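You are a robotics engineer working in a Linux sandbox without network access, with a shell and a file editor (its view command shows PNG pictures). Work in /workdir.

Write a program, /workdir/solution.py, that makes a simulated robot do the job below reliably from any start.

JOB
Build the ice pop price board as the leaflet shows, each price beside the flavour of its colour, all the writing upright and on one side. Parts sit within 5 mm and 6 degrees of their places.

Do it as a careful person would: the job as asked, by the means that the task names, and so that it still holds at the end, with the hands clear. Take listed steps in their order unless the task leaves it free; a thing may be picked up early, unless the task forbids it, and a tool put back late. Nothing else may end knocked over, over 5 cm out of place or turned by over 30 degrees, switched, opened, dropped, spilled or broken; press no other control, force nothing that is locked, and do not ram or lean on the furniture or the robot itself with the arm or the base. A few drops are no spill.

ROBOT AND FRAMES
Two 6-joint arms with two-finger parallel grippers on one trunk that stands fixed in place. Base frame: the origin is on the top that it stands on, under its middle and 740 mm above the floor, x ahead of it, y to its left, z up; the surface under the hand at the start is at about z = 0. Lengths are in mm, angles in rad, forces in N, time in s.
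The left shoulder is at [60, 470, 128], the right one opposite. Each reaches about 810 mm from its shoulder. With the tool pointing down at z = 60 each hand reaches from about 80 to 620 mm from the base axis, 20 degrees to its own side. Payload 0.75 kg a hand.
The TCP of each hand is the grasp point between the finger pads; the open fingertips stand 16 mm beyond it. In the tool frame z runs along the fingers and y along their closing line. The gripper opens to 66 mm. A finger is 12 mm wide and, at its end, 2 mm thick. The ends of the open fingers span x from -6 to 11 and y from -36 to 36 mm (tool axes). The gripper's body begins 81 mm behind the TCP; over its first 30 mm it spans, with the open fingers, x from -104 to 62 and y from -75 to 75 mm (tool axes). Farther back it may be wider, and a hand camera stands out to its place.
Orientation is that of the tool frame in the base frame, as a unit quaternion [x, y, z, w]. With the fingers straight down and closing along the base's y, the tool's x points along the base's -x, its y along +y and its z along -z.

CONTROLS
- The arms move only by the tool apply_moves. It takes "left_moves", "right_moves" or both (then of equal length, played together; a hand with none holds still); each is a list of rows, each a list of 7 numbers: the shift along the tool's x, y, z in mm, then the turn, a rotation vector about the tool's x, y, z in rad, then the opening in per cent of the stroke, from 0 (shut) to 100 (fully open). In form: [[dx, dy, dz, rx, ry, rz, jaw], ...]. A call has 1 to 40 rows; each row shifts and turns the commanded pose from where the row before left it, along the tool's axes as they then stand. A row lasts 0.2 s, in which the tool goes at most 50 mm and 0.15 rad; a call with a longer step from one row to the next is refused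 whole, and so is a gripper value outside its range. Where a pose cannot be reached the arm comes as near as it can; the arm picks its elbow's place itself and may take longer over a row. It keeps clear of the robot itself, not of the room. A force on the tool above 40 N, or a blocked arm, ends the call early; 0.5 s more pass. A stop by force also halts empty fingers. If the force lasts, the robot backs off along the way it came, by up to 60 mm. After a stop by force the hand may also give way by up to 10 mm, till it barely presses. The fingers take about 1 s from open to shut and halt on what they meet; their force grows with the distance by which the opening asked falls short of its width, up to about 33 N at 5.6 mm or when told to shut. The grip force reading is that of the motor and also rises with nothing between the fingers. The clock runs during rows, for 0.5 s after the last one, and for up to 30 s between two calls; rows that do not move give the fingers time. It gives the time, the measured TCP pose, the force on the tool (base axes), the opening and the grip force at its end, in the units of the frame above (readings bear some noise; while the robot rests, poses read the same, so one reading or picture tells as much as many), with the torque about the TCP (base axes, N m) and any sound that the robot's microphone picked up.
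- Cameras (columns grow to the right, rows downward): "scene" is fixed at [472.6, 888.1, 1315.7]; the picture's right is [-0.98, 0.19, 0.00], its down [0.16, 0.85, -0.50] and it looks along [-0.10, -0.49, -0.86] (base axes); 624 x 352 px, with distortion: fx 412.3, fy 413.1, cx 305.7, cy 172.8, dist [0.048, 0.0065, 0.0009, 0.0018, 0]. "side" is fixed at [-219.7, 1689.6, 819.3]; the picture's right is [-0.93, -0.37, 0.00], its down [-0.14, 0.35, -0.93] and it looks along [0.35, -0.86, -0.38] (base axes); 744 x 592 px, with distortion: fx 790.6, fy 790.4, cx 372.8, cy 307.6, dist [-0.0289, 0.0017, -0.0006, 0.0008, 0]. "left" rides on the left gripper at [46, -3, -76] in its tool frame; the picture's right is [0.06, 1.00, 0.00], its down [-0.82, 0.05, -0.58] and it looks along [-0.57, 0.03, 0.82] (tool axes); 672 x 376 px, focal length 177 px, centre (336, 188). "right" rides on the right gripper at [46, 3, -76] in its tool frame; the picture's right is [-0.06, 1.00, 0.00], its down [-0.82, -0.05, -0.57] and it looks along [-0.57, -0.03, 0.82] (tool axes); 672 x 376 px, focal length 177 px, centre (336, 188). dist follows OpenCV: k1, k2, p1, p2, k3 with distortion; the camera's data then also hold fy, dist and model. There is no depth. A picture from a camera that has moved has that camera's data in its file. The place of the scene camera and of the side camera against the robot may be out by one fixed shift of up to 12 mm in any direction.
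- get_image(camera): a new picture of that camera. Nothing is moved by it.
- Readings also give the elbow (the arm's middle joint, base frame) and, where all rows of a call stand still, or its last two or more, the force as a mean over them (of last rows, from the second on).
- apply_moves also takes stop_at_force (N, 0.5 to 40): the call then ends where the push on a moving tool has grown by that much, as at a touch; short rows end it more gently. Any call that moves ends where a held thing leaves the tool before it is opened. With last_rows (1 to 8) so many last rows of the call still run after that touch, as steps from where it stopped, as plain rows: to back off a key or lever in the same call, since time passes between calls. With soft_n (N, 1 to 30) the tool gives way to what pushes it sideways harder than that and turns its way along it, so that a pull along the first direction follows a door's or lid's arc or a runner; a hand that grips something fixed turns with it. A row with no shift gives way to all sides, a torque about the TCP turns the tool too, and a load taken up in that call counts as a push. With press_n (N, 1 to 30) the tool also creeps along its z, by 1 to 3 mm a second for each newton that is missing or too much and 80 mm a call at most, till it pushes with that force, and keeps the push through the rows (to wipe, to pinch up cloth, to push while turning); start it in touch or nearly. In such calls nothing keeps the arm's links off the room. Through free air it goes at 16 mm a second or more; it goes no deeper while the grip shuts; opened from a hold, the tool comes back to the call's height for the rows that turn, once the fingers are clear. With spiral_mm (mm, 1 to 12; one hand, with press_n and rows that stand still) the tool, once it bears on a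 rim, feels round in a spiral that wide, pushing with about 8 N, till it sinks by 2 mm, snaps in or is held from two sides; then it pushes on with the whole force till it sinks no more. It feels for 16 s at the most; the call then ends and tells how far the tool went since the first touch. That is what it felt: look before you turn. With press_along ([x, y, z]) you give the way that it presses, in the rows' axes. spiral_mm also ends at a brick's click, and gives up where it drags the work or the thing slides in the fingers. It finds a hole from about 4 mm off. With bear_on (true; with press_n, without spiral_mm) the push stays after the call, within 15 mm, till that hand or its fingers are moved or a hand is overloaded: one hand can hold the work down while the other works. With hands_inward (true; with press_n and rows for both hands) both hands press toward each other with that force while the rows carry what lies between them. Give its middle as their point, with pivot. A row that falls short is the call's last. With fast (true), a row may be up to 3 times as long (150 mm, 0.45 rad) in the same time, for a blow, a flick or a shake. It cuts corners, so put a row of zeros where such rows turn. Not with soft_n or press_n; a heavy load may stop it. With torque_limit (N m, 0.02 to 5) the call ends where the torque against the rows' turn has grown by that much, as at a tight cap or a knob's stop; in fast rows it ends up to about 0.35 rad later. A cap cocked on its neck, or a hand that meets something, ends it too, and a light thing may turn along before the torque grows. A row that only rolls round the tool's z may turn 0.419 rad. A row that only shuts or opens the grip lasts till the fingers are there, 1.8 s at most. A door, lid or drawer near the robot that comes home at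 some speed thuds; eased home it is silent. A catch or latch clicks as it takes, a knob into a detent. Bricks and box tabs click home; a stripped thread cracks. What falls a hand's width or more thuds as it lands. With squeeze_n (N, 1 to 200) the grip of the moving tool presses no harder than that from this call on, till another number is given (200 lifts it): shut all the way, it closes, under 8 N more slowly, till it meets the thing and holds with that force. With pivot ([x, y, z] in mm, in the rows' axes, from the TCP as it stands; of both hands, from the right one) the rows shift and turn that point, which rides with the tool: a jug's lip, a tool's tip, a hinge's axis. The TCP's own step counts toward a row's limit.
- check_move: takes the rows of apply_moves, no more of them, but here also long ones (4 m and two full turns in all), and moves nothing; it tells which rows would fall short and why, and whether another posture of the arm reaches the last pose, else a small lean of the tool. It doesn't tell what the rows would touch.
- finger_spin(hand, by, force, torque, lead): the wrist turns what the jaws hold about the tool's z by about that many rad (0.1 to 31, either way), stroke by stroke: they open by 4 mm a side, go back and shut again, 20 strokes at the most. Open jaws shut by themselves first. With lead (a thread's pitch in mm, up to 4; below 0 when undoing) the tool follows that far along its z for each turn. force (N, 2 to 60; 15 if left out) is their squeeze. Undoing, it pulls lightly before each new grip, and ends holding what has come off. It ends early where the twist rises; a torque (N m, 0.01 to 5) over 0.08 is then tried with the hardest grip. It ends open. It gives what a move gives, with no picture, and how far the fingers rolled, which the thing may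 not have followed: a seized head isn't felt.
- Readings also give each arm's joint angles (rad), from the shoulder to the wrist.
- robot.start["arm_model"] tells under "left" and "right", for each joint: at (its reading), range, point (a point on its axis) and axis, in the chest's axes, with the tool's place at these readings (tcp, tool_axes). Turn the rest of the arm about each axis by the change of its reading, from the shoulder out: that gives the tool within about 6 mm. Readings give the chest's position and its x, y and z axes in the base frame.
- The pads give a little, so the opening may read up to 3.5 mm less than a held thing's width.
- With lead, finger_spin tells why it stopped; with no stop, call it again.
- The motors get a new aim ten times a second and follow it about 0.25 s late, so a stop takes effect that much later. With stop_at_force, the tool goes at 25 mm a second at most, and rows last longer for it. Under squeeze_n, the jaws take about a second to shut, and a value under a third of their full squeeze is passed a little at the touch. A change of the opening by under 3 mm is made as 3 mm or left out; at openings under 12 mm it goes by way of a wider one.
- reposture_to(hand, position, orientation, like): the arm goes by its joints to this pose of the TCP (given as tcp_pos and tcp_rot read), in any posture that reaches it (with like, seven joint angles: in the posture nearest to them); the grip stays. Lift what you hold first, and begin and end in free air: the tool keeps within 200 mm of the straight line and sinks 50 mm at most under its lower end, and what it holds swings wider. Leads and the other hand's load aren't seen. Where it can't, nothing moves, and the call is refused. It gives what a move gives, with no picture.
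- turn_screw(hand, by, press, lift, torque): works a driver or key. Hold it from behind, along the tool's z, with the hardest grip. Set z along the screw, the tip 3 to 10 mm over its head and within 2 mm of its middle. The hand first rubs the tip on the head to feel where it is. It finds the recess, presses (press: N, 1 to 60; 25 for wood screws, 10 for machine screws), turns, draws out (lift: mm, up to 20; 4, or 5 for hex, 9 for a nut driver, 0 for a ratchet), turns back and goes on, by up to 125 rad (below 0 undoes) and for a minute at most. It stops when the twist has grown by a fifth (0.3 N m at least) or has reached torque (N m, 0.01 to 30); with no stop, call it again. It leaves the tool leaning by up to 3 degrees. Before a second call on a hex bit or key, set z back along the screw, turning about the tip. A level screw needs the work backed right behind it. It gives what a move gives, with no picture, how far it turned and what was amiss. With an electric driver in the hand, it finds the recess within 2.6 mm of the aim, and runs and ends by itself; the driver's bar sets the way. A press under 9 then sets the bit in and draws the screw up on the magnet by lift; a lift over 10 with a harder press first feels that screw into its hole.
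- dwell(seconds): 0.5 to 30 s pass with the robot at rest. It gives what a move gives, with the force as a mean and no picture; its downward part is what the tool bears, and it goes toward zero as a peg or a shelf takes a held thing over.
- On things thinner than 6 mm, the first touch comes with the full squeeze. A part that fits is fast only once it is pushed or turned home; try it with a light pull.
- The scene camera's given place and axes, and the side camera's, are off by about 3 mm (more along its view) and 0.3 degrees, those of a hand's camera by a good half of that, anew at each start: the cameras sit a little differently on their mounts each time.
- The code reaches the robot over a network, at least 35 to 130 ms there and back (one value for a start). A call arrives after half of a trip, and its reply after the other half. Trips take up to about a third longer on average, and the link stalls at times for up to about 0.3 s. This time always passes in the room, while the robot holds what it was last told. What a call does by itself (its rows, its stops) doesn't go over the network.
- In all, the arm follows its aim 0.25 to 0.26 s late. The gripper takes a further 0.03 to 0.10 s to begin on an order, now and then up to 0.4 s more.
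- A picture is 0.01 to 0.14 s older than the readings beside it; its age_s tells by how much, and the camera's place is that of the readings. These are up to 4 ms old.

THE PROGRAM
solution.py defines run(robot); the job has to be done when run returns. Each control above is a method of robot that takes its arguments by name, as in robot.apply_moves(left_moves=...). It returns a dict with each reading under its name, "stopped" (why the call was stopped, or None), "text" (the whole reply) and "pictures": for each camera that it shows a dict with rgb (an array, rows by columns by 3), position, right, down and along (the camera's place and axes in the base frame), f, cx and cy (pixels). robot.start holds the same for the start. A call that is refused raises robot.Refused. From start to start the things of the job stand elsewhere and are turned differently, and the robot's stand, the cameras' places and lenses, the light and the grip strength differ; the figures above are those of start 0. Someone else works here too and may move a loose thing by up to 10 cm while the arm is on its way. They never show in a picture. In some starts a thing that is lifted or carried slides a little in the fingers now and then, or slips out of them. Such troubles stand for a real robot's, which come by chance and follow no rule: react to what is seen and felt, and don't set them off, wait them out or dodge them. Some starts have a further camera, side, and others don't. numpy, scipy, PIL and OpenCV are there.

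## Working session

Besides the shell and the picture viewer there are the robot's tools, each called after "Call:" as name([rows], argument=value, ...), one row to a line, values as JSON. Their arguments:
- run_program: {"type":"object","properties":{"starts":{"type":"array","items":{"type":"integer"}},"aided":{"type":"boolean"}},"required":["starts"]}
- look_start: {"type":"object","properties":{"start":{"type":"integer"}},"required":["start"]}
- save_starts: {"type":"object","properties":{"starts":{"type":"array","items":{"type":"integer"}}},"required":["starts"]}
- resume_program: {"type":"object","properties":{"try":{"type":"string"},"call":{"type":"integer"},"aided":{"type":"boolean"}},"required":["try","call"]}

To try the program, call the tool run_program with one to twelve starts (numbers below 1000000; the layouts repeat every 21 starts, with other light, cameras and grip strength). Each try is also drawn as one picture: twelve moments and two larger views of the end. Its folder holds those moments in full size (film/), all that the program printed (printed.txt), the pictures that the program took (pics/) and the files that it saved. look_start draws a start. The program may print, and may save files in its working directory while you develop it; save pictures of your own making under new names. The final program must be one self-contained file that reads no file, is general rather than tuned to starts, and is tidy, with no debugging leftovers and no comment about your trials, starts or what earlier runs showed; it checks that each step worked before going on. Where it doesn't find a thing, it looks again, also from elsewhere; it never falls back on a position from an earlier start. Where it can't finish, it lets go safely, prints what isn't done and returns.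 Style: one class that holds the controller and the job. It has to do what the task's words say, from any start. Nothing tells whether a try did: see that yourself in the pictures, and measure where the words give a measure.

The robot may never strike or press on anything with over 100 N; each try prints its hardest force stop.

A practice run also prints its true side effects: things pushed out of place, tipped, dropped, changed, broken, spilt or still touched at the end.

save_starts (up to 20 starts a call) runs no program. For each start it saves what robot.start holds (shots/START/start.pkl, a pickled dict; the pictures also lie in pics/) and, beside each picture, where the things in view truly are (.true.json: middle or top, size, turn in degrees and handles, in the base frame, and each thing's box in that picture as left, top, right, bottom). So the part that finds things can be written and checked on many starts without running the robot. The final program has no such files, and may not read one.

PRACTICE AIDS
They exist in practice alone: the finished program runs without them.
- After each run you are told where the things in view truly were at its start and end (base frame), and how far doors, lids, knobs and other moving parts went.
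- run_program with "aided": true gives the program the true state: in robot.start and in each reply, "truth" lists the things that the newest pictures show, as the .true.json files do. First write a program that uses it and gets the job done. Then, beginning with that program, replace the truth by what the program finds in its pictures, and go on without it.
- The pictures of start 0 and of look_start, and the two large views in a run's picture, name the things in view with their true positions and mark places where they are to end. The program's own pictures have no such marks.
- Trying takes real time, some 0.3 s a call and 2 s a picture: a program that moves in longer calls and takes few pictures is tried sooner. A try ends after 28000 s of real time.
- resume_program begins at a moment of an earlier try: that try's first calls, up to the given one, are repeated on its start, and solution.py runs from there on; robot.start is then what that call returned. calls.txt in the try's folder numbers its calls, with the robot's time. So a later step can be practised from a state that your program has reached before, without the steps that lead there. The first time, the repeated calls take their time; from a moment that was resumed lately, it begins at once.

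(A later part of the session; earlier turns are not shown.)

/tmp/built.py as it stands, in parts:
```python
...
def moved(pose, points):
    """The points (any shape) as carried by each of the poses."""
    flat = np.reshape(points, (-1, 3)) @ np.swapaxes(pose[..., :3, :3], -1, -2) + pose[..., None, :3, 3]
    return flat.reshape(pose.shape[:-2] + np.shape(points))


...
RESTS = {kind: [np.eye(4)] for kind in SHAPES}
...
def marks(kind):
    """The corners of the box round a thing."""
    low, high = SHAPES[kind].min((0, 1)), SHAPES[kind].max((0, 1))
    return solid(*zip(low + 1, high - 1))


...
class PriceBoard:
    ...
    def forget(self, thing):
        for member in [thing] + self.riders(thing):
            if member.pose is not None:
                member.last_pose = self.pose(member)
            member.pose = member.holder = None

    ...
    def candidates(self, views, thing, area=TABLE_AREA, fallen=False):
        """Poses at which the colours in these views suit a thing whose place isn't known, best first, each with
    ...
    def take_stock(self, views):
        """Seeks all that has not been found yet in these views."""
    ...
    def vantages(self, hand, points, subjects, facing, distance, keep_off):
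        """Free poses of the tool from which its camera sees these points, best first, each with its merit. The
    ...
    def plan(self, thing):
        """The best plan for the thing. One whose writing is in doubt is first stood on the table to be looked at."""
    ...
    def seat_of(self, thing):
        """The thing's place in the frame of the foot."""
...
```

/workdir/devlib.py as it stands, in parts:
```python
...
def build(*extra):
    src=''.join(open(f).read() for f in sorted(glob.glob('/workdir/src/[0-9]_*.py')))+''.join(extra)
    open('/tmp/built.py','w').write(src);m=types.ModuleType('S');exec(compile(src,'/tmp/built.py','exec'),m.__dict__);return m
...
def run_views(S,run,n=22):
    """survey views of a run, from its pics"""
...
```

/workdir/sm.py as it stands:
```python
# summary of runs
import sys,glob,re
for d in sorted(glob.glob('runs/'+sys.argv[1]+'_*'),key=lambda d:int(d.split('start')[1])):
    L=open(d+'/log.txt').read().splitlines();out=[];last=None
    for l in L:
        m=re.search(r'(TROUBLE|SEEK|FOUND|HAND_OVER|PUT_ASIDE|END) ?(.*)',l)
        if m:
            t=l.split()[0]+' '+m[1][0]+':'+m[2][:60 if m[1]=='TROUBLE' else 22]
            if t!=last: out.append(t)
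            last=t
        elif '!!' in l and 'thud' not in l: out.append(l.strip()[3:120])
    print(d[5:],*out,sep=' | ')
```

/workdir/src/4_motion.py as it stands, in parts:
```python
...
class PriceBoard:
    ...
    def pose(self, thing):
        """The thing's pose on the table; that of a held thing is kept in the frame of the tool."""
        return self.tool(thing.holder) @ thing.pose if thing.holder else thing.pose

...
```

Call:
run_program(starts=[30,31,32,33,34,35,36,37,38,39,40,43])

```text
start 30: the program ran to its end; ended at 1148 s after 545 calls; force stops 0; side effects: none; picture: runs/015_start30/film.png
truly, at the start (base frame, mm): price board foot middle [286.0, 74.0, 20.0], turned -83.0 degrees; grooved post middle [418.0, 185.0, 110.0], turned -90.0 degrees; grooved post middle [418.0, 115.0, 110.0], turned -90.0 degrees; grooved post middle [418.0, 45.0, 110.0], turned -90.0 degrees; coconut slat middle [318.0, 387.0, 16.0], turned -90.0 degrees; white price tile middle [-1.0, -142.0, 16.0], turned -114.0 degrees; strawberry slat middle [412.0, 318.0, 16.0], turned -92.0 degrees; pink price tile middle [62.0, -288.0, 16.0], turned 58.0 degrees; mango slat middle [183.0, 349.0, 16.0], turned -111.0 degrees; yellow price tile middle [395.0, -140.0, 16.0], turned 160.0 degrees; chocolate slat middle [524.0, -2.0, 16.0], turned -125.0 degrees; brown price tile middle [116.0, -52.0, 16.0], turned 69.0 degrees; lime slat middle [277.0, 379.0, 16.0], turned -95.0 degrees; green price tile middle [150.0, -129.0, 16.0], turned -163.0 degrees; headboard middle [353.0, -285.0, 39.0], turned 19.0 degrees; post block middle [418.0, 115.0, 19.0], turned -90.0 degrees
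truly, at the end (base frame, mm): price board foot middle [286.0, 74.0, 20.0], turned -83.0 degrees; grooved post middle [270.0, 204.0, 113.0], turned 97.0 degrees; grooved post middle [292.0, 29.0, 113.0], turned -83.0 degrees; grooved post middle [302.0, -56.0, 113.0], turned -83.0 degrees; coconut slat middle [281.0, 117.0, 184.0], turned -83.0 degrees; white price tile middle [296.0, -15.0, 184.0], turned -83.0 degrees; strawberry slat middle [281.0, 117.0, 152.0], turned -83.0 degrees; pink price tile middle [296.0, -14.0, 152.0], turned -83.0 degrees; mango slat middle [281.0, 116.0, 120.0], turned -83.0 degrees; yellow price tile middle [297.0, -14.0, 120.0], turned -83.0 degrees; chocolate slat middle [280.0, 116.0, 88.0], turned -83.0 degrees; brown price tile middle [298.0, -14.0, 88.0], turned -83.0 degrees; lime slat middle [281.0, 116.0, 56.0], turned -83.0 degrees; green price tile middle [297.0, -14.0, 56.0], turned -83.0 degrees; headboard middle [286.0, 73.0, 241.0], turned -83.0 degrees; price board leaflet middle [593.0, 482.0, 133.0], turned -88.0 degrees
The price board is built.

start 31: the program did not end by itself; ended at 75 s after 50 calls; force stops 0; side effects: none; picture: runs/015_start31/film.png
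truly, at the start (base frame, mm): price board foot middle [201.0, 6.0, 20.0], turned -106.0 degrees; grooved post middle [406.0, 132.0, 110.0], turned -95.0 degrees; grooved post middle [400.0, 62.0, 110.0], turned -95.0 degrees; grooved post middle [393.0, -7.0, 110.0], turned -95.0 degrees; coconut slat middle [300.0, 389.0, 16.0], turned 93.0 degrees; white price tile middle [-25.0, -164.0, 16.0], turned 118.0 degrees; strawberry slat middle [491.0, 284.0, 16.0], turned 110.0 degrees; pink price tile middle [299.0, -429.0, 16.0], turned -24.0 degrees; mango slat middle [161.0, 313.0, 16.0], turned -176.0 degrees; yellow price tile middle [341.0, -315.0, 16.0], turned 179.0 degrees; chocolate slat middle [377.0, 277.0, 16.0], turned -88.0 degrees; brown price tile middle [149.0, -285.0, 16.0], turned 12.0 degrees; lime slat middle [185.0, 245.0, 16.0], turned -162.0 degrees; green price tile middle [386.0, -139.0, 16.0], turned 179.0 degrees; headboard middle [600.0, -140.0, 39.0], turned 158.0 degrees; post block middle [400.0, 62.0, 19.0], turned -95.0 degrees
truly, at the end (base frame, mm): price board foot middle [201.0, 6.0, 20.0], turned -106.0 degrees; grooved post middle [406.0, 132.0, 110.0], turned -95.0 degrees; grooved post middle [400.0, 62.0, 110.0], turned -95.0 degrees; grooved post middle [393.0, -7.0, 110.0], turned -95.0 degrees; coconut slat middle [300.0, 389.0, 16.0], turned 93.0 degrees; white price tile middle [-25.0, -164.0, 16.0], turned 118.0 degrees; strawberry slat middle [491.0, 284.0, 16.0], turned 110.0 degrees; pink price tile middle [299.0, -429.0, 16.0], turned -24.0 degrees; mango slat middle [161.0, 313.0, 16.0], turned -176.0 degrees; yellow price tile middle [341.0, -315.0, 16.0], turned 179.0 degrees; chocolate slat middle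 [377.0, 277.0, 16.0], turned -88.0 degrees; brown price tile middle [149.0, -285.0, 16.0], turned 12.0 degrees; lime slat middle [185.0, 245.0, 16.0], turned -162.0 degrees; green price tile middle [386.0, -139.0, 16.0], turned 179.0 degrees; headboard middle [600.0, -140.0, 39.0], turned 158.0 degrees

start 32: the program did not end by itself; ended at 74 s after 50 calls; force stops 0; side effects: none; picture: runs/015_start32/film.png
truly, at the start (base frame, mm): price board foot middle [167.0, -151.0, 20.0], turned 8.0 degrees; grooved post middle [428.0, 40.0, 110.0], turned -90.0 degrees; grooved post middle [428.0, -30.0, 110.0], turned -90.0 degrees; grooved post middle [428.0, -100.0, 110.0], turned -90.0 degrees; coconut slat middle [390.0, 342.0, 16.0], turned -107.0 degrees; white price tile middle [252.0, -298.0, 16.0], turned -57.0 degrees; strawberry slat middle [434.0, 212.0, 16.0], turned 172.0 degrees; pink price tile middle [308.0, -410.0, 16.0], turned -46.0 degrees; mango slat middle [93.0, 119.0, 16.0], turned -8.0 degrees; yellow price tile middle [426.0, -261.0, 16.0], turned 161.0 degrees; chocolate slat middle [422.0, 131.0, 16.0], turned -180.0 degrees; brown price tile middle [-10.0, -324.0, 16.0], turned 81.0 degrees; lime slat middle [263.0, 118.0, 16.0], turned -95.0 degrees; green price tile middle [438.0, -191.0, 16.0], turned -164.0 degrees; headboard middle [531.0, -94.0, 39.0], turned 92.0 degrees; post block middle [428.0, -30.0, 19.0], turned -90.0 degrees
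truly, at the end (base frame, mm): price board foot middle [167.0, -151.0, 20.0], turned 8.0 degrees; grooved post middle [428.0, 40.0, 110.0], turned -90.0 degrees; grooved post middle [428.0, -30.0, 110.0], turned -90.0 degrees; grooved post middle [428.0, -100.0, 110.0], turned -90.0 degrees; coconut slat middle [390.0, 342.0, 16.0], turned -107.0 degrees; white price tile middle [252.0, -298.0, 16.0], turned -57.0 degrees; strawberry slat middle [434.0, 212.0, 16.0], turned 172.0 degrees; pink price tile middle [308.0, -410.0, 16.0], turned -46.0 degrees; mango slat middle [93.0, 119.0, 16.0], turned -8.0 degrees; yellow price tile middle [426.0, -261.0, 16.0], turned 161.0 degrees; chocolate slat middle [422.0, 131.0, 16.0], turned -180.0 degrees; brown price tile middle [-10.0, -324.0, 16.0], turned 81.0 degrees; lime slat middle [263.0, 118.0, 16.0], turned -95.0 degrees; green price tile middle [438.0, -191.0, 16.0], turned -164.0 degrees; headboard middle [531.0, -94.0, 39.0], turned 92.0 degrees

start 33: the program ran to its end; ended at 1259 s after 584 calls; force stops 0; side effects: none; picture: runs/015_start33/film.png
truly, at the start (base frame, mm): price board foot middle [354.0, -144.0, 20.0], turned 90.0 degrees; grooved post middle [505.0, -8.0, 110.0], turned -91.0 degrees; grooved post middle [503.0, -78.0, 110.0], turned -91.0 degrees; grooved post middle [501.0, -148.0, 110.0], turned -91.0 degrees; coconut slat middle [346.0, 265.0, 16.0], turned -123.0 degrees; white price tile middle [300.0, -379.0, 16.0], turned -68.0 degrees; strawberry slat middle [457.0, 99.0, 16.0], turned 179.0 degrees; pink price tile middle [511.0, -296.0, 16.0], turned -12.0 degrees; mango slat middle [228.0, 135.0, 16.0], turned -67.0 degrees; yellow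 price tile middle [249.0, -448.0, 16.0], turned -94.0 degrees; chocolate slat middle [441.0, 51.0, 16.0], turned 178.0 degrees; brown price tile middle [199.0, -312.0, 16.0], turned 15.0 degrees; lime slat middle [106.0, 24.0, 16.0], turned -73.0 degrees; green price tile middle [528.0, -224.0, 16.0], turned -178.0 degrees; headboard middle [405.0, -490.0, 39.0], turned -94.0 degrees; post block middle [503.0, -78.0, 19.0], turned -91.0 degrees
truly, at the end (base frame, mm): price board foot middle [354.0, -144.0, 20.0], turned 90.0 degrees; grooved post middle [355.0, -276.0, 113.0], turned -90.0 degrees; grooved post middle [354.0, -13.0, 113.0], turned -90.0 degrees; grooved post middle [354.0, -100.0, 113.0], turned -90.0 degrees; coconut slat middle [354.0, -189.0, 184.0], turned 90.0 degrees; white price tile middle [355.0, -58.0, 184.0], turned 90.0 degrees; strawberry slat middle [355.0, -189.0, 152.0], turned 90.0 degrees; pink price tile middle [354.0, -57.0, 152.0], turned 90.0 degrees; mango slat middle [355.0, -188.0, 120.0], turned 90.0 degrees; yellow price tile middle [354.0, -57.0, 120.0], turned 90.0 degrees; chocolate slat middle [355.0, -188.0, 88.0], turned 90.0 degrees; brown price tile middle [354.0, -56.0, 88.0], turned 90.0 degrees; lime slat middle [354.0, -188.0, 56.0], turned 90.0 degrees; green price tile middle [354.0, -56.0, 56.0], turned 90.0 degrees; headboard middle [355.0, -145.0, 241.0], turned 90.0 degrees; price board leaflet middle [622.0, 349.0, 133.0], turned -100.0 degrees
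the green tile doesn't go in
The price board is built.

start 34: the program ran to its end; ended at 1411 s after 661 calls; force stops 0; side effects: none; picture: runs/015_start34/film.png
truly, at the start (base frame, mm): price board foot middle [303.0, -30.0, 20.0], turned -90.0 degrees; grooved post middle [454.0, 44.0, 110.0], turned -96.0 degrees; grooved post middle [447.0, -26.0, 110.0], turned -96.0 degrees; grooved post middle [440.0, -95.0, 110.0], turned -96.0 degrees; coconut slat middle [268.0, 338.0, 16.0], turned -75.0 degrees; white price tile middle [612.0, -273.0, 16.0], turned -116.0 degrees; strawberry slat middle [326.0, 181.0, 16.0], turned -177.0 degrees; pink price tile middle [551.0, -383.0, 16.0], turned -67.0 degrees; mango slat middle [338.0, 341.0, 16.0], turned -98.0 degrees; yellow price tile middle [113.0, -108.0, 16.0], turned -32.0 degrees; chocolate slat middle [413.0, 387.0, 16.0], turned -102.0 degrees; brown price tile middle [308.0, -484.0, 16.0], turned 172.0 degrees; lime slat middle [110.0, 134.0, 16.0], turned -112.0 degrees; green price tile middle [258.0, -368.0, 16.0], turned -12.0 degrees; headboard middle [401.0, -300.0, 39.0], turned 91.0 degrees; post block middle [447.0, -26.0, 19.0], turned -96.0 degrees
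truly, at the end (base frame, mm): price board foot middle [303.0, -30.0, 20.0], turned -90.0 degrees; grooved post middle [303.0, 101.0, 113.0], turned -90.0 degrees; grooved post middle [303.0, -161.0, 113.0], turned -90.0 degrees; grooved post middle [303.0, -75.0, 113.0], turned -91.0 degrees; coconut slat middle [303.0, 12.0, 184.0], turned -90.0 degrees; white price tile middle [302.0, -118.0, 184.0], turned -90.0 degrees; strawberry slat middle [303.0, 13.0, 152.0], turned -90.0 degrees; pink price tile middle [303.0, -118.0, 152.0], turned -90.0 degrees; mango slat middle [303.0, 12.0, 120.0], turned -90.0 degrees; yellow price tile middle [303.0, -118.0, 120.0], turned -91.0 degrees; chocolate slat middle [303.0, 12.0, 88.0], turned -90.0 degrees; brown price tile middle [303.0, -119.0, 88.0], turned -90.0 degrees; lime slat middle [303.0, 13.0, 56.0], turned -90.0 degrees; green price tile middle [303.0, -119.0, 56.0], turned -90.0 degrees; headboard middle [303.0, -30.0, 241.0], turned -90.0 degrees; price board leaflet middle [593.0, 365.0, 133.0], turned -96.0 degrees
the green tile doesn't go in
no grasp takes the white tile to its place
no grasp takes the white tile to its place
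The price board is built.

start 35: the program ran to its end; ended at 2142 s after 1013 calls; force stops 1, the hardest at 40 N; side effects: none; picture: runs/015_start35/film.png
truly, at the start (base frame, mm): price board foot middle [301.0, -64.0, 20.0], turned 100.0 degrees; grooved post middle [490.0, -13.0, 110.0], turned -101.0 degrees; grooved post middle [477.0, -82.0, 110.0], turned -101.0 degrees; grooved post middle [465.0, -151.0, 110.0], turned -101.0 degrees; coconut slat middle [141.0, 269.0, 16.0], turned -61.0 degrees; white price tile middle [130.0, -193.0, 16.0], turned -117.0 degrees; strawberry slat middle [432.0, 172.0, 16.0], turned 90.0 degrees; pink price tile middle [179.0, -374.0, 16.0], turned -61.0 degrees; mango slat middle [238.0, 237.0, 16.0], turned -90.0 degrees; yellow price tile middle [270.0, -516.0, 16.0], turned 174.0 degrees; chocolate slat middle [433.0, 382.0, 16.0], turned -41.0 degrees; brown price tile middle [281.0, -325.0, 16.0], turned 44.0 degrees; lime slat middle [95.0, 44.0, 16.0], turned 105.0 degrees; green price tile middle [290.0, -423.0, 16.0], turned -1.0 degrees; headboard middle [552.0, -319.0, 39.0], turned -15.0 degrees; post block middle [477.0, -82.0, 19.0], turned -101.0 degrees
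truly, at the end (base frame, mm): price board foot middle [301.0, -64.0, 20.0], turned 99.0 degrees; grooved post middle [293.0, 74.0, 130.0], turned -89.0 degrees; grooved post middle [293.0, -19.0, 113.0], turned -82.0 degrees; grooved post middle [323.0, -193.0, 113.0], turned -80.0 degrees; coconut slat middle [308.0, -104.0, 184.0], turned 100.0 degrees; white price tile middle [294.0, 30.0, 184.0], turned 84.0 degrees; strawberry slat middle [308.0, -105.0, 152.0], turned 100.0 degrees; pink price tile middle [293.0, 28.0, 152.0], turned 87.0 degrees; mango slat middle [308.0, -105.0, 120.0], turned 100.0 degrees; yellow price tile middle [292.0, 27.0, 120.0], turned 89.0 degrees; chocolate slat middle [309.0, -106.0, 88.0], turned 100.0 degrees; brown price tile middle [291.0, 27.0, 88.0], turned 92.0 degrees; lime slat middle [309.0, -106.0, 56.0], turned 100.0 degrees; green price tile middle [290.0, 26.0, 56.0], turned 94.0 degrees; headboard middle [300.0, -63.0, 242.0], turned 101.0 degrees
the post 3 has slipped out of the right hand
no free way for the left arm
something near the green tile doesn't show where it was
something keeps the right hand off the pink tile
the right hand doesn't get to the pink tile
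something keeps the right hand off the pink tile
the headboard doesn't go in
stopped in row 1 (right hand): the force on the tool passed its limit at 40 N (the readings are from after the stop); the commanded pose is now the measured one
the right hand doesn't get to the headboard
The price board is built.

start 36: the program ran to its end; ended at 1944 s after 719 calls; force stops 0; side effects: pb price2 is still touched; picture: runs/015_start36/film.png
truly, at the start (base frame, mm): price board foot middle [333.0, -141.0, 20.0], turned 101.0 degrees; grooved post middle [513.0, 32.0, 110.0], turned -93.0 degrees; grooved post middle [510.0, -38.0, 110.0], turned -93.0 degrees; grooved post middle [507.0, -108.0, 110.0], turned -93.0 degrees; coconut slat middle [360.0, 240.0, 16.0], turned -90.0 degrees; white price tile middle [101.0, -279.0, 16.0], turned -27.0 degrees; strawberry slat middle [488.0, 236.0, 16.0], turned 129.0 degrees; pink price tile middle [174.0, 11.0, 16.0], turned -112.0 degrees; mango slat middle [308.0, 153.0, 16.0], turned -83.0 degrees; yellow price tile middle [100.0, -157.0, 16.0], turned 93.0 degrees; chocolate slat middle [433.0, 117.0, 16.0], turned 1.0 degrees; brown price tile middle [481.0, -206.0, 16.0], turned -5.0 degrees; lime slat middle [210.0, 345.0, 16.0], turned 175.0 degrees; green price tile middle [410.0, -535.0, 16.0], turned -47.0 degrees; headboard middle [497.0, -421.0, 39.0], turned 169.0 degrees; post block middle [510.0, -38.0, 19.0], turned -93.0 degrees
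truly, at the end (base frame, mm): price board foot middle [326.0, -104.0, 20.0], turned 101.0 degrees; grooved post middle [301.0, 25.0, 113.0], turned -79.0 degrees; grooved post middle [317.0, -57.0, 113.0], turned -79.0 degrees; grooved post middle [352.0, -236.0, 114.0], turned -79.0 degrees; coconut slat middle [360.0, 240.0, 16.0], turned -90.0 degrees; white price tile middle [101.0, -279.0, 16.0], turned -27.0 degrees; strawberry slat middle [488.0, 236.0, 16.0], turned 129.0 degrees; pink price tile middle [174.0, 11.0, 16.0], turned -112.0 degrees; mango slat middle [335.0, -143.0, 128.0], turned 102.0 degrees; yellow price tile middle [184.0, -71.0, 87.0], turned 126.0 degrees; chocolate slat middle [334.0, -146.0, 88.0], turned 101.0 degrees; brown price tile middle [307.0, -4.0, 109.0], turned 122.0 degrees; lime slat middle [335.0, -147.0, 56.0], turned 101.0 degrees; green price tile middle [309.0, -17.0, 56.0], turned 101.0 degrees; headboard middle [497.0, -421.0, 39.0], turned 169.0 degrees; post block middle [510.0, -38.0, 19.0], turned -93.0 degrees
the brown tile doesn't show in its place
no free way for the right arm
no free way for the right arm
the yellow slat doesn't show in its place
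the yellow tile doesn't show in its place
the yellow tile is nowhere to be seen
the yellow tile doesn't go in
the yellow tile doesn't show in the hand as it should
no grasp takes the yellow tile to its place
no grasp takes the yellow tile to its place
no grasp takes the yellow tile to its place
no grasp takes the yellow tile to its place
the yellow tile can't be put in its place
there is no room to set the yellow tile down
there is no room to set the yellow tile down
Not in place: yellow slat, yellow tile, pink slat, pink tile, white slat, white tile, headboard

start 37: the program ran to its end; ended at 1113 s after 531 calls; force stops 0; side effects: none; picture: runs/015_start37/film.png
truly, at the start (base frame, mm): price board foot middle [303.0, -130.0, 20.0], turned -90.0 degrees; grooved post middle [465.0, -79.0, 110.0], turned -71.0 degrees; grooved post middle [488.0, -145.0, 110.0], turned -71.0 degrees; grooved post middle [511.0, -211.0, 110.0], turned -71.0 degrees; coconut slat middle [340.0, 195.0, 16.0], turned -97.0 degrees; white price tile middle [166.0, -608.0, 16.0], turned -128.0 degrees; strawberry slat middle [509.0, 138.0, 16.0], turned 113.0 degrees; pink price tile middle [110.0, -154.0, 16.0], turned -86.0 degrees; mango slat middle [142.0, 145.0, 16.0], turned -67.0 degrees; yellow price tile middle [674.0, -276.0, 16.0], turned -22.0 degrees; chocolate slat middle [420.0, 74.0, 16.0], turned -87.0 degrees; brown price tile middle [268.0, -416.0, 16.0], turned -118.0 degrees; lime slat middle [264.0, 208.0, 16.0], turned -100.0 degrees; green price tile middle [330.0, -513.0, 16.0], turned 82.0 degrees; headboard middle [404.0, -589.0, 39.0], turned 91.0 degrees; post block middle [488.0, -145.0, 19.0], turned -71.0 degrees
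truly, at the end (base frame, mm): price board foot middle [303.0, -130.0, 20.0], turned -90.0 degrees; grooved post middle [303.0, 1.0, 113.0], turned -90.0 degrees; grooved post middle [303.0, -261.0, 113.0], turned -90.0 degrees; grooved post middle [303.0, -175.0, 113.0], turned -90.0 degrees; coconut slat middle [303.0, -86.0, 184.0], turned -90.0 degrees; white price tile middle [302.0, -217.0, 184.0], turned -90.0 degrees; strawberry slat middle [303.0, -87.0, 152.0], turned -90.0 degrees; pink price tile middle [303.0, -217.0, 152.0], turned -90.0 degrees; mango slat middle [303.0, -86.0, 120.0], turned -90.0 degrees; yellow price tile middle [303.0, -218.0, 120.0], turned -90.0 degrees; chocolate slat middle [303.0, -86.0, 88.0], turned -90.0 degrees; brown price tile middle [302.0, -218.0, 88.0], turned -90.0 degrees; lime slat middle [303.0, -86.0, 56.0], turned -90.0 degrees; green price tile middle [303.0, -219.0, 56.0], turned -91.0 degrees; headboard middle [304.0, -130.0, 241.0], turned -90.0 degrees
The price board is built.

start 38: the program did not end by itself; ended at 73 s after 50 calls; force stops 0; side effects: none; picture: runs/015_start38/film.png
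truly, at the start (base frame, mm): price board foot middle [277.0, -117.0, 20.0], turned -84.0 degrees; grooved post middle [422.0, -58.0, 110.0], turned -91.0 degrees; grooved post middle [421.0, -128.0, 110.0], turned -91.0 degrees; grooved post middle [420.0, -198.0, 110.0], turned -91.0 degrees; coconut slat middle [249.0, 217.0, 16.0], turned 91.0 degrees; white price tile middle [100.0, -322.0, 16.0], turned -176.0 degrees; strawberry slat middle [451.0, 84.0, 16.0], turned 107.0 degrees; pink price tile middle [79.0, -93.0, 16.0], turned 48.0 degrees; mango slat middle [2.0, 162.0, 16.0], turned 178.0 degrees; yellow price tile middle [518.0, -242.0, 16.0], turned -176.0 degrees; chocolate slat middle [313.0, 167.0, 16.0], turned -93.0 degrees; brown price tile middle [179.0, -364.0, 16.0], turned -170.0 degrees; lime slat middle [130.0, 57.0, 16.0], turned 86.0 degrees; green price tile middle [490.0, -436.0, 16.0], turned 66.0 degrees; headboard middle [349.0, -493.0, 39.0], turned -75.0 degrees; post block middle [421.0, -128.0, 19.0], turned -91.0 degrees
truly, at the end (base frame, mm): price board foot middle [277.0, -117.0, 20.0], turned -84.0 degrees; grooved post middle [422.0, -58.0, 110.0], turned -91.0 degrees; grooved post middle [421.0, -128.0, 110.0], turned -91.0 degrees; grooved post middle [420.0, -198.0, 110.0], turned -91.0 degrees; coconut slat middle [249.0, 217.0, 16.0], turned 91.0 degrees; white price tile middle [100.0, -322.0, 16.0], turned -176.0 degrees; strawberry slat middle [451.0, 84.0, 16.0], turned 107.0 degrees; pink price tile middle [79.0, -93.0, 16.0], turned 48.0 degrees; mango slat middle [2.0, 162.0, 16.0], turned 178.0 degrees; yellow price tile middle [518.0, -242.0, 16.0], turned -176.0 degrees; chocolate slat middle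 [313.0, 167.0, 16.0], turned -93.0 degrees; brown price tile middle [179.0, -364.0, 16.0], turned -170.0 degrees; lime slat middle [130.0, 57.0, 16.0], turned 86.0 degrees; green price tile middle [490.0, -436.0, 16.0], turned 66.0 degrees; headboard middle [349.0, -493.0, 39.0], turned -75.0 degrees; post block middle [421.0, -128.0, 19.0], turned -91.0 degrees

start 39: the simulator could not run this start; take another

start 40: the program ran to its end; ended at 1644 s after 744 calls; force stops 0; side effects: none; picture: runs/015_start40/film.png
truly, at the start (base frame, mm): price board foot middle [268.0, -63.0, 20.0], turned 56.0 degrees; grooved post middle [475.0, 77.0, 110.0], turned -90.0 degrees; grooved post middle [475.0, 7.0, 110.0], turned -90.0 degrees; grooved post middle [474.0, -63.0, 110.0], turned -90.0 degrees; coconut slat middle [338.0, 249.0, 16.0], turned -97.0 degrees; white price tile middle [219.0, -291.0, 16.0], turned -81.0 degrees; strawberry slat middle [496.0, 348.0, 16.0], turned -95.0 degrees; pink price tile middle [39.0, -308.0, 16.0], turned -161.0 degrees; mango slat middle [155.0, 252.0, 16.0], turned 131.0 degrees; yellow price tile middle [288.0, -334.0, 16.0], turned 103.0 degrees; chocolate slat middle [413.0, 282.0, 16.0], turned 98.0 degrees; brown price tile middle [450.0, -299.0, 16.0], turned -120.0 degrees; lime slat middle [252.0, 257.0, 16.0], turned -95.0 degrees; green price tile middle [442.0, -420.0, 16.0], turned -148.0 degrees; headboard middle [557.0, -68.0, 39.0], turned 85.0 degrees; post block middle [475.0, 7.0, 19.0], turned -90.0 degrees
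truly, at the end (base frame, mm): price board foot middle [268.0, -63.0, 20.0], turned 56.0 degrees; grooved post middle [341.0, 46.0, 113.0], turned -124.0 degrees; grooved post middle [293.0, -25.0, 113.0], turned -124.0 degrees; grooved post middle [194.0, -173.0, 113.0], turned -124.0 degrees; coconut slat middle [245.0, -98.0, 201.0], turned 55.0 degrees; white price tile middle [219.0, -291.0, 16.0], turned -81.0 degrees; strawberry slat middle [242.0, -100.0, 152.0], turned 56.0 degrees; pink price tile middle [317.0, 10.0, 152.0], turned 56.0 degrees; mango slat middle [244.0, -98.0, 120.0], turned 56.0 degrees; yellow price tile middle [317.0, 10.0, 120.0], turned 56.0 degrees; chocolate slat middle [244.0, -99.0, 88.0], turned 56.0 degrees; brown price tile middle [317.0, 10.0, 88.0], turned 56.0 degrees; lime slat middle [244.0, -99.0, 56.0], turned 56.0 degrees; green price tile middle [317.0, 11.0, 56.0], turned 57.0 degrees; headboard middle [557.0, -68.0, 39.0], turned 85.0 degrees
the brown slat has slipped out of the right hand
the white slat doesn't show in its place
no grasp takes the white slat to its place
no grasp takes the white slat to its place
no grasp takes the white slat to its place
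no grasp takes the white slat to its place
no grasp takes the white slat to its place
no grasp takes the white slat to its place
no grasp takes the white slat to its place
the white slat can't be put in its place
Not in place: white slat, white tile, headboard

start 43: the program ran to its end; ended at 1124 s after 526 calls; force stops 0; side effects: none; picture: runs/015_start43/film.png
truly, at the start (base frame, mm): price board foot middle [300.0, 42.0, 20.0], turned -90.0 degrees; grooved post middle [526.0, 102.0, 110.0], turned -115.0 degrees; grooved post middle [496.0, 39.0, 110.0], turned -115.0 degrees; grooved post middle [466.0, -24.0, 110.0], turned -115.0 degrees; coconut slat middle [306.0, 372.0, 16.0], turned -81.0 degrees; white price tile middle [306.0, -348.0, 16.0], turned 99.0 degrees; strawberry slat middle [477.0, 292.0, 16.0], turned -92.0 degrees; pink price tile middle [95.0, -204.0, 16.0], turned 101.0 degrees; mango slat middle [230.0, 392.0, 16.0], turned 89.0 degrees; yellow price tile middle [572.0, -329.0, 16.0], turned 109.0 degrees; chocolate slat middle [397.0, 322.0, 16.0], turned 95.0 degrees; brown price tile middle [172.0, -150.0, 16.0], turned 85.0 degrees; lime slat middle [63.0, 135.0, 16.0], turned 77.0 degrees; green price tile middle [363.0, -234.0, 16.0], turned -153.0 degrees; headboard middle [454.0, -275.0, 39.0], turned -87.0 degrees; post block middle [496.0, 39.0, 19.0], turned -115.0 degrees
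truly, at the end (base frame, mm): price board foot middle [300.0, 42.0, 20.0], turned -90.0 degrees; grooved post middle [299.0, -3.0, 113.0], turned -90.0 degrees; grooved post middle [300.0, 173.0, 113.0], turned -91.0 degrees; grooved post middle [299.0, -89.0, 113.0], turned -90.0 degrees; coconut slat middle [299.0, 85.0, 184.0], turned -90.0 degrees; white price tile middle [299.0, -45.0, 184.0], turned -90.0 degrees; strawberry slat middle [300.0, 85.0, 152.0], turned -90.0 degrees; pink price tile middle [299.0, -45.0, 152.0], turned -91.0 degrees; mango slat middle [299.0, 85.0, 120.0], turned -90.0 degrees; yellow price tile middle [299.0, -46.0, 120.0], turned -90.0 degrees; chocolate slat middle [300.0, 85.0, 88.0], turned -90.0 degrees; brown price tile middle [299.0, -46.0, 88.0], turned -90.0 degrees; lime slat middle [300.0, 85.0, 56.0], turned -90.0 degrees; green price tile middle [299.0, -47.0, 56.0], turned -90.0 degrees; headboard middle [300.0, 42.0, 241.0], turned -90.0 degrees
The price board is built.
```

```bash
cd /workdir; free -m; cat /sys/fs/cgroup/memory.max /sys/fs/cgroup/memory.events 2>/dev/null; dmesg 2>/dev/null | tail -3; for s in 31 32 38; do ls runs/015_start$s | tr '\n' ' '; cat runs/015_start$s/printed.txt | tail -3; tail -2 runs/015_start$s/log.txt; done; rm -rf runs/015_start39; python sm.py 015 | cut -c1-1500; df -h /workdir | tail -1
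```

```text
               total        used        free      shared  buff/cache   available
Mem:            3984         320        3729          13         117        3664
Swap:              0           0           0
calls.txt film film.png log.txt pics printed.txt solution.py    62 c44    mv r 5 z 291 miss 0.0 | 0.1 F 0 0 2
   65 c46    mv r 11 z 311 miss 0.0 | 0.5 F -1 -1 -2
calls.txt film film.png log.txt pics printed.txt solution.py    62 c44    mv r 5 z 290 miss 0.0 | 0.3 F 1 -0 1
   65 c46    mv r 11 z 310 miss 0.0 | 0.2 F -1 -1 -2
calls.txt film film.png log.txt pics printed.txt solution.py    60 c44    mv r 5 z 290 miss 0.0 | 0.3 F 0 0 0
   63 c46    mv r 11 z 309 miss 0.0 | 0.3 F -1 -1 0
015_start30 | 135 S:brown tile | 164 F:brown tile 64.9 -83.1  | 1148 E:cpu 160 pics 179
015_start31
015_start32
015_start33 | 483 T:the green tile doesn't go in | 1259 E:cpu 181 pics 193
015_start34 | 221 S:green tile | 247 F:green tile 314.5 -368. | 552 T:the green tile doesn't go in | call 339 left hand out of reach,  row 16 (row 16: the arm can't take that pose from this posture; short by 11.0 mm an | 1080 S:white tile | 1283 F:white tile 615.1 -273. | 1411 E:cpu 206 pics 243
015_start35 | 90 S:green slat | 121 F:green slat 140.3 111.2 | call 216 stopped in row 9 (right hand): the held thing left the tool; the commanded pose is now the measured one None | 445 T:the post 3 has slipped out of the right hand | 456 S:post 3 | 507 F:post 3 493.7 -12.2 126 | 522 T:no free way for the left arm | 553 H:post 3 0.0 0.0 138.0 | | 731 T:something near the green tile doesn't show where it was | 739 S:pink tile | 928 F:pink tile 183.0 -376.7 | call 644 right hand out of reach, row 2 (row 2: the arm would meet the robot's body; short by 3.0 mm and 0.0 rad) | call 646 right hand out of reach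, row 1 (row 1: the arm would meet the robot's body; short by 5.0 mm and 0.017 rad) | call 648 right hand out of reach, row 1 (row 1: the arm would meet the robot's body; short by 4.0 mm and 0.017 rad) | call 650 right hand out of reach, row 1 (row 1: the arm would meet the robot's body; short by 5.0 mm and 0.017 rad) | call 652 right hand out of reach, row 1 (row 1: the arm would meet the robot's body; short by 15.0 mm and 0.017 rad) | 1403 T:something keeps the right hand off the pink tile | 1412 S:pink tile | 1633 F:pink tile 182.9 -376.7 | call 748 right hand out of reach, row 2 (row 2: the arm would meet the robot's body; short by 8.0 mm and 0.0 rad) | call 750 right hand out of reach, row 1 (row 1: the arm would meet the robot's body; short by 7.0 mm and 0.0 rad) | call 752 right hand out of reach, row 1 (row 1: the arm would meet the robot's body; short by 8.0 mm and 0.
015_start36 | 843 T:no free way for the right arm | 1041 S:yellow tile | 1408 T:the yellow tile is nowhere to be seen | 1408 S:yellow tile | 1763 F:yellow tile 312.2 -50. | 1913 T:the yellow tile doesn't go in | 1932 T:the yellow tile doesn't show in the hand as it should | 1944 T:the yellow tile can't be put in its place | 1944 P:yellow tile | 1944 T:there is no room to set the yellow tile down | 1944 P:yellow tile | 1944 T:there is no room to set the yellow tile down | 1944 E:cpu 503 pics 278
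015_start37 | 1113 E:cpu 143 pics 170
015_start38
015_start40 | 173 S:white tile | 384 F:white tile 216.1 -291. | call 355 stopped in row 1 (right hand): the held thing left the tool; the commanded pose is now the measured one None | 800 T:the brown slat has slipped out of the right hand | 803 S:brown slat | 836 F:brown slat 169.2 -6.3  | 1456 S:white slat | 1639 F:white slat 581.9 238.6 | 1644 T:the white slat can't be put in its place | 1644 E:cpu 267 pics 253
015_start43 | 1124 E:cpu 155 pics 178
/dev/vda        252G  6.9G   75G   9% /
```

```bash
cd /workdir; export OMP_NUM_THREADS=1 OPENBLAS_NUM_THREADS=1; cat > mem.py <<'EOF'
import resource,sys,time,tracemalloc
from devlib import *
rss=lambda:resource.getrusage(resource.RUSAGE_SELF).ru_maxrss//1024
S=build();print('base',rss())
b,views=run_views(S,'015_start30');print('views',rss());tracemalloc.start()
def wrap(o,n):
    f=getattr(o,n)
    def g(*a,**k):
        c=tracemalloc.get_traced_memory()[0];tracemalloc.reset_peak();r=f(*a,**k);P[n]=max(P.get(n,0),(tracemalloc.get_traced_memory()[1]-c)>>20);return r
    setattr(o,n,g)
P={}
for n in('likely_poses','fit_edges','votes'):wrap(S,n)
t=time.time();b.take_stock(views);print('stock',rss(),P,time.time()-t,'kept',tracemalloc.get_traced_memory()[0]>>20)
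b.clutter=S.CLUTTER
for n in('vantages','plan_relay','plan_handover','holds','plan_direct'):wrap(b,n)
t=b.tiles[1];t.oriented=True;t.pose=t.pose@S.RESTS['tile'][1]
for p in b.posts:p.pose=b.foot.pose@b.seat_of(p)
print(b.plan(t)[0]);b.vantages('left',S.moved(t.pose,S.marks('tile')),[t],None,150,S.ROOM);b.forget(t);b.candidates(views[:8],t,fallen=True);print(rss(),P)
EOF
python mem.py
```

```text
base 79
views 235
stock 476 {'votes': 17, 'likely_poses': 144, 'fit_edges': 9} 33.86309480667114 kept 64
32.402408703384296
646 {'votes': 17, 'likely_poses': 288, 'fit_edges': 9, 'holds': 74, 'plan_direct': 0, 'plan_relay': 0, 'plan_handover': 16, 'vantages': 13}
```

```bash
cd /workdir; seg(){ awk -v a=$2 -v b=$3 '{t=($1=="!!")?t:$1+0} t>=a&&t<=b' runs/$1/log.txt | sed -E 's/ +/ /g; s/; the commanded pose is now the measured one//' | cut -c1-${W:-150}; }; declare -f seg > seg.sh; grep -n -E 'INSTALL|SEAT' runs/015_start36/log.txt | sed -E 's/ +/ /g' | awk -F: '{print $2}' | awk '$1>380 && $1<1050' | cut -c1-90; seg 015_start36 560 700
```

```text
 423 c212 SEAT post 3 -0.4 1.1 1.5 | -0.3 0.0 -0.1
 423 c212 INSTALL green slat
 423 c212 SEAT green slat 545.2 32.4 -40.2 | -0.0 0.0 74.1
 533 c255 SEAT green slat -0.9 -0.4 0.2 | -0.4 0.1 -0.0
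 533 c255 INSTALL green tile
 533 c255 SEAT green tile -492.0 -3.4 -40.0 | -0.0 -0.1 -147.5
 593 c283 SEAT green tile -0.6 0.3 -0.7 | -1.0 0.1 0.3
 593 c283 INSTALL brown slat
 593 c283 SEAT brown slat 278.7 -146.7 -72.1 | -0.0 0.0 -99.3
 709 c328 SEAT brown slat -0.1 -1.0 -0.7 | 0.7 0.2 -0.8
 709 c328 INSTALL brown tile
 709 c328 SEAT brown tile -180.5 -134.2 -72.0 | -0.0 -0.0 -105.1
 777 c358 SEAT brown tile -0.8 2.0 0.2 | -0.3 0.0 -1.6
 777 c358 INSTALL yellow slat
 777 c358 SEAT yellow slat 337.0 -29.2 -104.1 | -0.1 0.3 176.7
 843 c376 SEAT yellow slat 149.0 167.4 -104.3 | -0.0 -0.0 -141.5
 843 c376 SEAT yellow slat 149.0 167.4 -104.3 | -0.0 -0.0 -141.5
 942 c407 SEAT yellow slat 2.4 -0.3 -0.7 | -0.2 -0.1 0.8
 942 c407 INSTALL yellow tile
 942 c407 SEAT yellow tile -61.1 233.1 -104.4 | 0.0 -0.0 -8.0
 570 c266 pic 94 left ok 6 bad HELD 1.00/39 d 0.4 0.4 2.4 | 0.2 -0.6 0.1
 570 c267 pic 95 right ok 7 bad pt:0.50/37/0 HELD 0.84/50 d 0.0 0.1 -1.3 | 0.0 -0.1 0.1
 570 c267 grip -1.3 0.0 0.2 | -0.2 -0.6 0.3 gap 17.0 to goal -1.4 -0.8 0.0 | -0.1 -0.5 0.7 h 203.5
 573 c268 mv r 2 z 250 miss 1.0 -1.0 -3.4 | 0.7 F 3 4 2
 573 c269 pic 96 left ok 6 bad HELD 0.90/34 d 0.3 0.1 0.6 | 0.1 -0.6 -0.0
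 573 c270 pic 97 right ok 6 bad pt:0.42/37/2 ys:0.57/14/0 bs:0.49/15/1 gs:0.56/10/0 HELD 0.78/57 d -0.2 0.1 -0.7 | 0.2 0.2 -0.0
 573 c270 grip -1.2 0.0 0.3 | -0.5 -0.9 0.2 gap 17.0 to goal 1.2 -0.3 0.0 | 1.0 -0.1 -0.2 h 181.6
 576 c271 mv r 1 z 248 miss -0.2 -0.6 -1.9 | 0.4 F 4 6 2
 577 c272 mv r 1 z 252 miss 1.1 0.0 2.7 | 0.7 F 3 4 1
 579 c273 mv r 1 z 251 miss 0.3 1.9 1.2 | 0.3 F -1 -1 0
 580 c274 mv r 1 z 251 miss -0.5 0.5 1.3 | 0.1 F -3 -4 -3
 581 c275 mv r 1 z 249 miss -0.4 0.1 -0.1 | 0.1 F -0 1 2
 583 c276 mv r 4 z 217 miss 0.8 -0.8 -1.4 | 0.2 F 3 4 2
 583 c277 pic 98 left ok 6 bad HELD 1.00/28 d -0.4 -0.6 -0.2 | -0.2 1.4 -0.1
 583 c278 pic 99 right ok 7 bad pt:0.44/41/0 HELD 0.86/52 d -0.3 -0.1 -0.5 | -0.1 -0.2 0.0
 583 c278 grip -1.3 -0.0 -0.3 | -0.2 0.4 0.2 gap 17.0 to goal 0.3 -0.8 0.0 | -0.1 1.3 0.1 h 147.9
 586 c279 mv r 3 z 184 miss 0.1 0.1 -1.3 | 0.4 F 3 5 2
 586 c279 LET_GO green tile 
 !! call 280 None thud
 590 c281 mv r 6 z 261 miss -0.8 -0.3 0.1 | 0.4 F -2 -5 -2
 593 c282 mv l 8 z 101 miss -0.7 -2.9 -2.2 | 0.7 F 0 5 1
 593 c283 pic 100 left ok 8 bad
 593 c283 SEAT green tile -0.6 0.3 -0.7 | -1.0 0.1 0.3
 593 c283 INSTALL brown slat
 593 c283 SEAT brown slat 278.7 -146.7 -72.1 | -0.0 0.0 -99.3
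 593 c283 faces brown slat {1: (0.58, 0.012), -1: (0.87, 0.206)} True None
 593 c283 plan 6.9 left f cpu 4
 593 c283 PICK left brown slat 0.0 0.0 29.0 | 0.0 170.0 0.0 lean 0 open 34
 608 c286 pic 101 left ok 4 bad
 611 c287 mv l 3 z 65 miss -0.0 -1.1 1.8 | 0.3 F 1 -0 1
 612 c288 mv l 1 z 63 miss 0.9 -0.1 -0.3 | 0.2 F -1 2 -0
 614 c289 mv l 3 z 31 miss 1.0 -0.7 2.4 | 0.1 F 1 -0 1
 615 c290 mv l 1 z 31 miss -1.3 -0.6 2.3 | 0.3 F -3 4 0
 619 c292 mv l 8 z 127 miss 0.6 0.5 -3.9 | 1.0 F 0 1 -3
 619 c292 SET_DOWN brown slat 
 628 c294 pic 102 left ok 6 bad HELD 0.86/39 d 1.1 0.0 -0.0 | 0.1 0.0 -0.2
 628 c294 grip -0.2 0.0 -2.4 | 0.0 -0.3 -0.2 gap 17.0 to goal 136.1 167.1 0.0 | 1.1 -0.5 -155.4 h -13.6
 630 c295 mv l 4 z 39 miss 0.0 -4.4 -0.6 | 0.3 F 1 -1 1
 632 c296 mv l 1 z 39 miss 0.6 -0.5 -0.8 | 0.3 F -0 3 -1
 633 c297 mv l 1 z 31 miss 0.4 -1.0 0.8 | 0.4 F 0 -1 4
 633 c297 LET_GO brown slat 
 638 c299 mv l 5 z 85 miss 0.9 -0.4 -5.8 | 0.4 F 0 0 -2
 638 c299 LOCATE brown slat
 642 c301 pic 103 left ok 4 bad
 642 c301 faces brown slat {1: (0.58, 0.012), -1: (0.87, 0.206)} True None
 642 c301 plan 0.8 right None cpu 5
 642 c301 PICK right brown slat 0.0 0.0 22.0 | 0.0 180.0 0.0 lean 0 open 34
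 660 c304 mv r 9 z 83 miss -1.1 1.8 1.0 | 0.4 F 1 4 -0
 660 c305 pic 104 right ok 7 bad
 662 c306 mv r 2 z 56 miss 1.1 -0.1 -0.2 | 0.3 F -0 0 1
 664 c307 mv r 3 z 23 miss 0.5 -0.1 1.4 | 0.2 F -1 0 1
 668 c309 mv r 8 z 119 miss -0.7 0.1 -3.2 | 0.4 F 1 0 -2
 668 c309 INSERT brown slat
 683 c313 pic 105 left ok 5 bad HELD 0.99/47 d -0.1 0.0 2.1 | 0.0 0.4 -0.2
 683 c314 pic 106 right ok 3 bad HELD 0.99/38 d -0.3 -0.0 -1.3 | 0.1 0.1 0.1
 683 c314 grip -0.1 0.1 -0.5 | 0.1 -0.3 -0.1 gap 17.0 to goal -1.9 -0.5 0.0 | 0.2 0.2 -0.2 h 172.0
 686 c315 mv r 2 z 247 miss -0.1 -0.9 -0.9 | 0.4 F 3 3 1
 686 c316 pic 107 left ok 5 bad HELD 0.90/36 d -1.1 -0.4 0.2 | -0.1 -0.7 0.0
 686 c317 pic 108 right ok 6 bad HELD 0.94/38 d -0.1 -0.0 -0.4 | -0.1 0.1 0.0
 686 c317 grip -1.7 0.1 -0.4 | -0.1 0.3 -0.0 gap 17.0 to goal -1.2 -1.1 0.0 | 0.1 -0.6 -0.0 h 151.9
 688 c318 mv r 1 z 244 miss 0.5 -0.4 0.6 | 0.2 F -0 -0 1
 691 c319 mv r 4 z 214 miss 0.5 0.1 1.3 | 0.2 F 3 2 2
 691 c320 pic 109 left ok 4 bad bs:0.57/45/10 HELD 0.57/45 d 2.0 -0.1 0.7 | -0.1 -5.5 -0.0
 691 c321 pic 110 right ok 6 bad bs:0.58/40/11 HELD 0.58/40 d 0.5 0.2 -1.6 | -0.0 -3.0 0.3
 691 c322 pic 111 left ok 5 bad HELD 0.79/47 d 3.0 -0.2 0.8 | 0.1 -8.7 -0.0
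 691 c323 pic 112 right ok 6 bad yt:0.58/15/0 HELD 0.95/40 d 0.1 0.1 -0.2 | -0.1 -0.0 0.1
 691 c323 grip -2.1 0.1 0.4 | -0.1 9.1 0.0 gap 17.0 to goal 3.7 0.4 0.0 | -0.2 -8.9 0.1 h 119.8
 696 c324 mv r 5 z 149 miss 1.4 -0.3 -0.3 | 0.2 F 1 -1 1
 696 c324 LET_GO brown slat 
 700 c326 mv r 8 z 261 miss -0.8 0.2 0.4 | 0.3 F -3 -3 -2
```

```bash
cd /workdir; . seg.sh; seg 015_start36 735 790 | grep -v ' mv [lr] 1 '; seg 015_start36 900 945 | grep -v ' mv [lr] 1 '
```

```text
 747 c339 pic 115 left ok 4 bad bs:0.58/19/4 HELD 0.89/16 d 0.1 -0.1 2.9 | 0.0 -1.1 -0.0
 747 c340 pic 116 right ok 3 bad pt:0.52/28/2 bt:0.40/104/5 HELD 0.40/104 d -0.1 -0.0 0.8 | 0.1 -0.4 0.4
 747 c340 grip -1.8 0.0 1.5 | 0.0 0.9 -0.0 gap 17.0 to goal 0.7 -2.8 0.0 | -0.3 -0.7 -0.2 h 171.4
 750 c341 mv r 2 z 252 miss -0.7 -0.4 -1.3 | 0.2 F 2 0 0
 750 c342 pic 117 left ok 5 bad HELD 1.00/31 d 2.1 -0.6 0.4 | -0.0 0.8 0.1
 750 c343 pic 118 right ok 3 bad pt:0.52/28/2 p2:0.51/29/0 HELD 0.89/102 d 0.0 0.2 -1.2 | 0.0 -0.1 -0.1
 750 c343 grip 0.4 0.1 0.4 | -0.0 0.2 0.0 gap 17.0 to goal 1.6 -1.1 0.0 | 0.1 0.5 -0.0 h 151.7
 758 c347 mv r 4 z 224 miss -0.8 -0.1 5.2 | 0.7 F 3 5 3
 758 c348 pic 119 left ok 3 bad bs:0.55/19/1 bt:0.48/25/6 HELD 0.48/25 d 0.8 -0.3 2.9 | -0.0 2.0 0.0
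 758 c349 pic 120 right ok 4 bad pt:0.48/26/0 HELD 0.81/84 d -1.0 0.1 -2.1 | 0.2 2.7 -0.1
 758 c349 grip 0.4 0.1 -2.2 | 0.1 -2.5 -0.0 gap 17.0 to goal -1.3 -0.1 0.0 | -0.5 2.2 -0.0 h 120.7
 761 c350 mv r 4 z 177 miss -1.5 -0.2 1.5 | 0.3 F 2 5 1
 761 c350 LET_GO brown tile 
 765 c352 mv r 7 z 264 miss -0.7 0.3 3.5 | 0.4 F -4 -4 -3
 770 c353 mv l 11 z 151 miss -0.8 -2.9 -2.5 | 0.8 F 0 4 1
 770 c354 pic 121 left ok 3 bad p2:0.31/43/3 p3:0.43/38/5 bs:0.25/25/0 bt:0.06/25/1
 773 c355 mv l 6 z 131 miss 1.6 1.4 -7.2 | 0.8 F -1 -4 -1
 773 c356 pic 122 left ok 4 bad p2:0.46/30/8 p3:0.25/25/10 bs:0.30/21/0 bt:0.33/35/1
 773 c356 WITHDRAW
 773 c356 LOCATE brown tile
 777 c357 mv r 7 z 270 miss -0.7 -0.3 4.4 | 0.4 F -3 -5 -2
 777 c358 pic 123 right ok 5 bad p2:0.40/43/7
 777 c358 SEAT brown tile -0.8 2.0 0.2 | -0.3 0.0 -1.6
 777 c358 INSTALL yellow slat
 777 c358 SEAT yellow slat 337.0 -29.2 -104.1 | -0.1 0.3 176.7
 777 c358 faces yellow slat {-1: (1.24, 0.172), 1: (0.81, 0.01)} True None
 777 c358 plan 6.8 left f cpu 4
 777 c358 PICK left yellow slat 0.0 0.0 29.0 | 0.0 180.0 0.0 lean 0 open 34
 910 c387 pic 128 left ok 4 bad p2:0.49/35/2 p3:0.12/40/4 bt:0.29/26/1 HELD 1.00/37 d 0.5 0.1 3.2 | 0.0 -0.1 -0.1
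 910 c388 pic 129 right ok 4 bad pt:0.58/24/0 HELD 0.78/33 d 0.3 0.0 -1.0 | 0.2 -0.2 0.1
 910 c388 grip 0.5 -0.1 1.7 | 0.2 0.0 -0.1 gap 17.0 to goal -1.4 1.3 -0.0 | 0.7 0.2 -0.5 h 137.4
 913 c389 mv r 2 z 252 miss -0.6 -1.2 -0.7 | 0.1 F 4 2 0
 913 c390 pic 130 left ok 4 bad p2:0.52/36/2 p3:0.12/40/1 bt:0.37/26/1 HELD 1.00/40 d -0.3 0.0 0.1 | -0.0 0.4 -0.1
 913 c391 pic 131 right ok 3 bad pt:0.53/25/1 yt:0.57/14/0 HELD 0.75/33 d 0.2 -0.0 -0.3 | 0.1 -0.1 0.1
 913 c391 grip 0.3 -0.0 1.4 | 0.2 -0.2 -0.2 gap 17.0 to goal -0.7 -0.5 0.0 | 0.1 0.2 -0.3 h 120.2
 919 c394 mv r 4 z 225 miss -0.3 -0.7 7.3 | 0.9 F -0 -2 7
 919 c395 pic 132 left ok 4 bad p3:0.11/40/1 bt:0.20/21/2 ys:0.36/38/3 HELD 0.36/38 d -0.4 0.0 -0.9 | -0.1 -2.1 0.0
 919 c396 pic 133 right ok 3 bad pt:0.57/27/1 p3:0.24/15/0 ys:0.49/33/12 HELD 0.49/33 d 3.9 0.1 -5.1 | 0.0 -5.6 -0.1
 919 c397 pic 134 left ok 5 bad p3:0.06/40/0 bt:0.15/21/1 HELD 0.98/34 d 3.9 -0.7 -9.4 | 0.0 -11.6 0.6
 919 c398 pic 135 right ok 3 bad pt:0.54/27/1 ys:0.58/33/7 HELD 0.58/33 d -0.8 -0.3 -0.5 | 0.1 0.1 0.1
 919 c398 grip -1.6 0.0 3.5 | 0.5 11.4 0.3 gap 17.2 to goal 4.2 -1.1 0.0 | -0.6 -12.2 0.1 h 83.3
 924 c399 mv r 7 z 137 miss -0.7 -1.6 5.8 | 1.1 F 1 -2 6
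 924 c399 LET_GO yellow slat 
 929 c401 mv r 10 z 260 miss 1.1 0.0 -0.9 | 0.4 F -2 -1 -2
 933 c403 pic 136 right ok 2 bad foot:0.54/23/0 p2:0.16/31/1 p1:0.11/27/6 ys:0.18/31/1
 936 c404 mv r 5 z 147 miss -1.4 -0.5 -5.3 | 0.4 F 7 4 -1
 936 c405 pic 137 right ok 4 bad p2:0.16/39/1 p3:0.53/18/1 p1:0.08/13/3 ys:0.12/50/1 bt:0.09/11/3
 936 c405 WITHDRAW
 936 c405 LOCATE yellow slat
 942 c407 pic 138 right ok 4 bad yt:0.60/15/0 p2:0.40/36/1 p1:0.43/55/3
 942 c407 SEAT yellow slat 2.4 -0.3 -0.7 | -0.2 -0.1 0.8
 942 c407 INSTALL yellow tile
 942 c407 SEAT yellow tile -61.1 233.1 -104.4 | 0.0 -0.0 -8.0
 942 c407 faces yellow tile {-1: (1.1, 0.163)} True None
 942 c407 plan 5.2 right None cpu 3
 942 c407 PICK right yellow tile 11.0 0.0 29.0 | 0.0 170.0 0.0 lean 0 open 34
```

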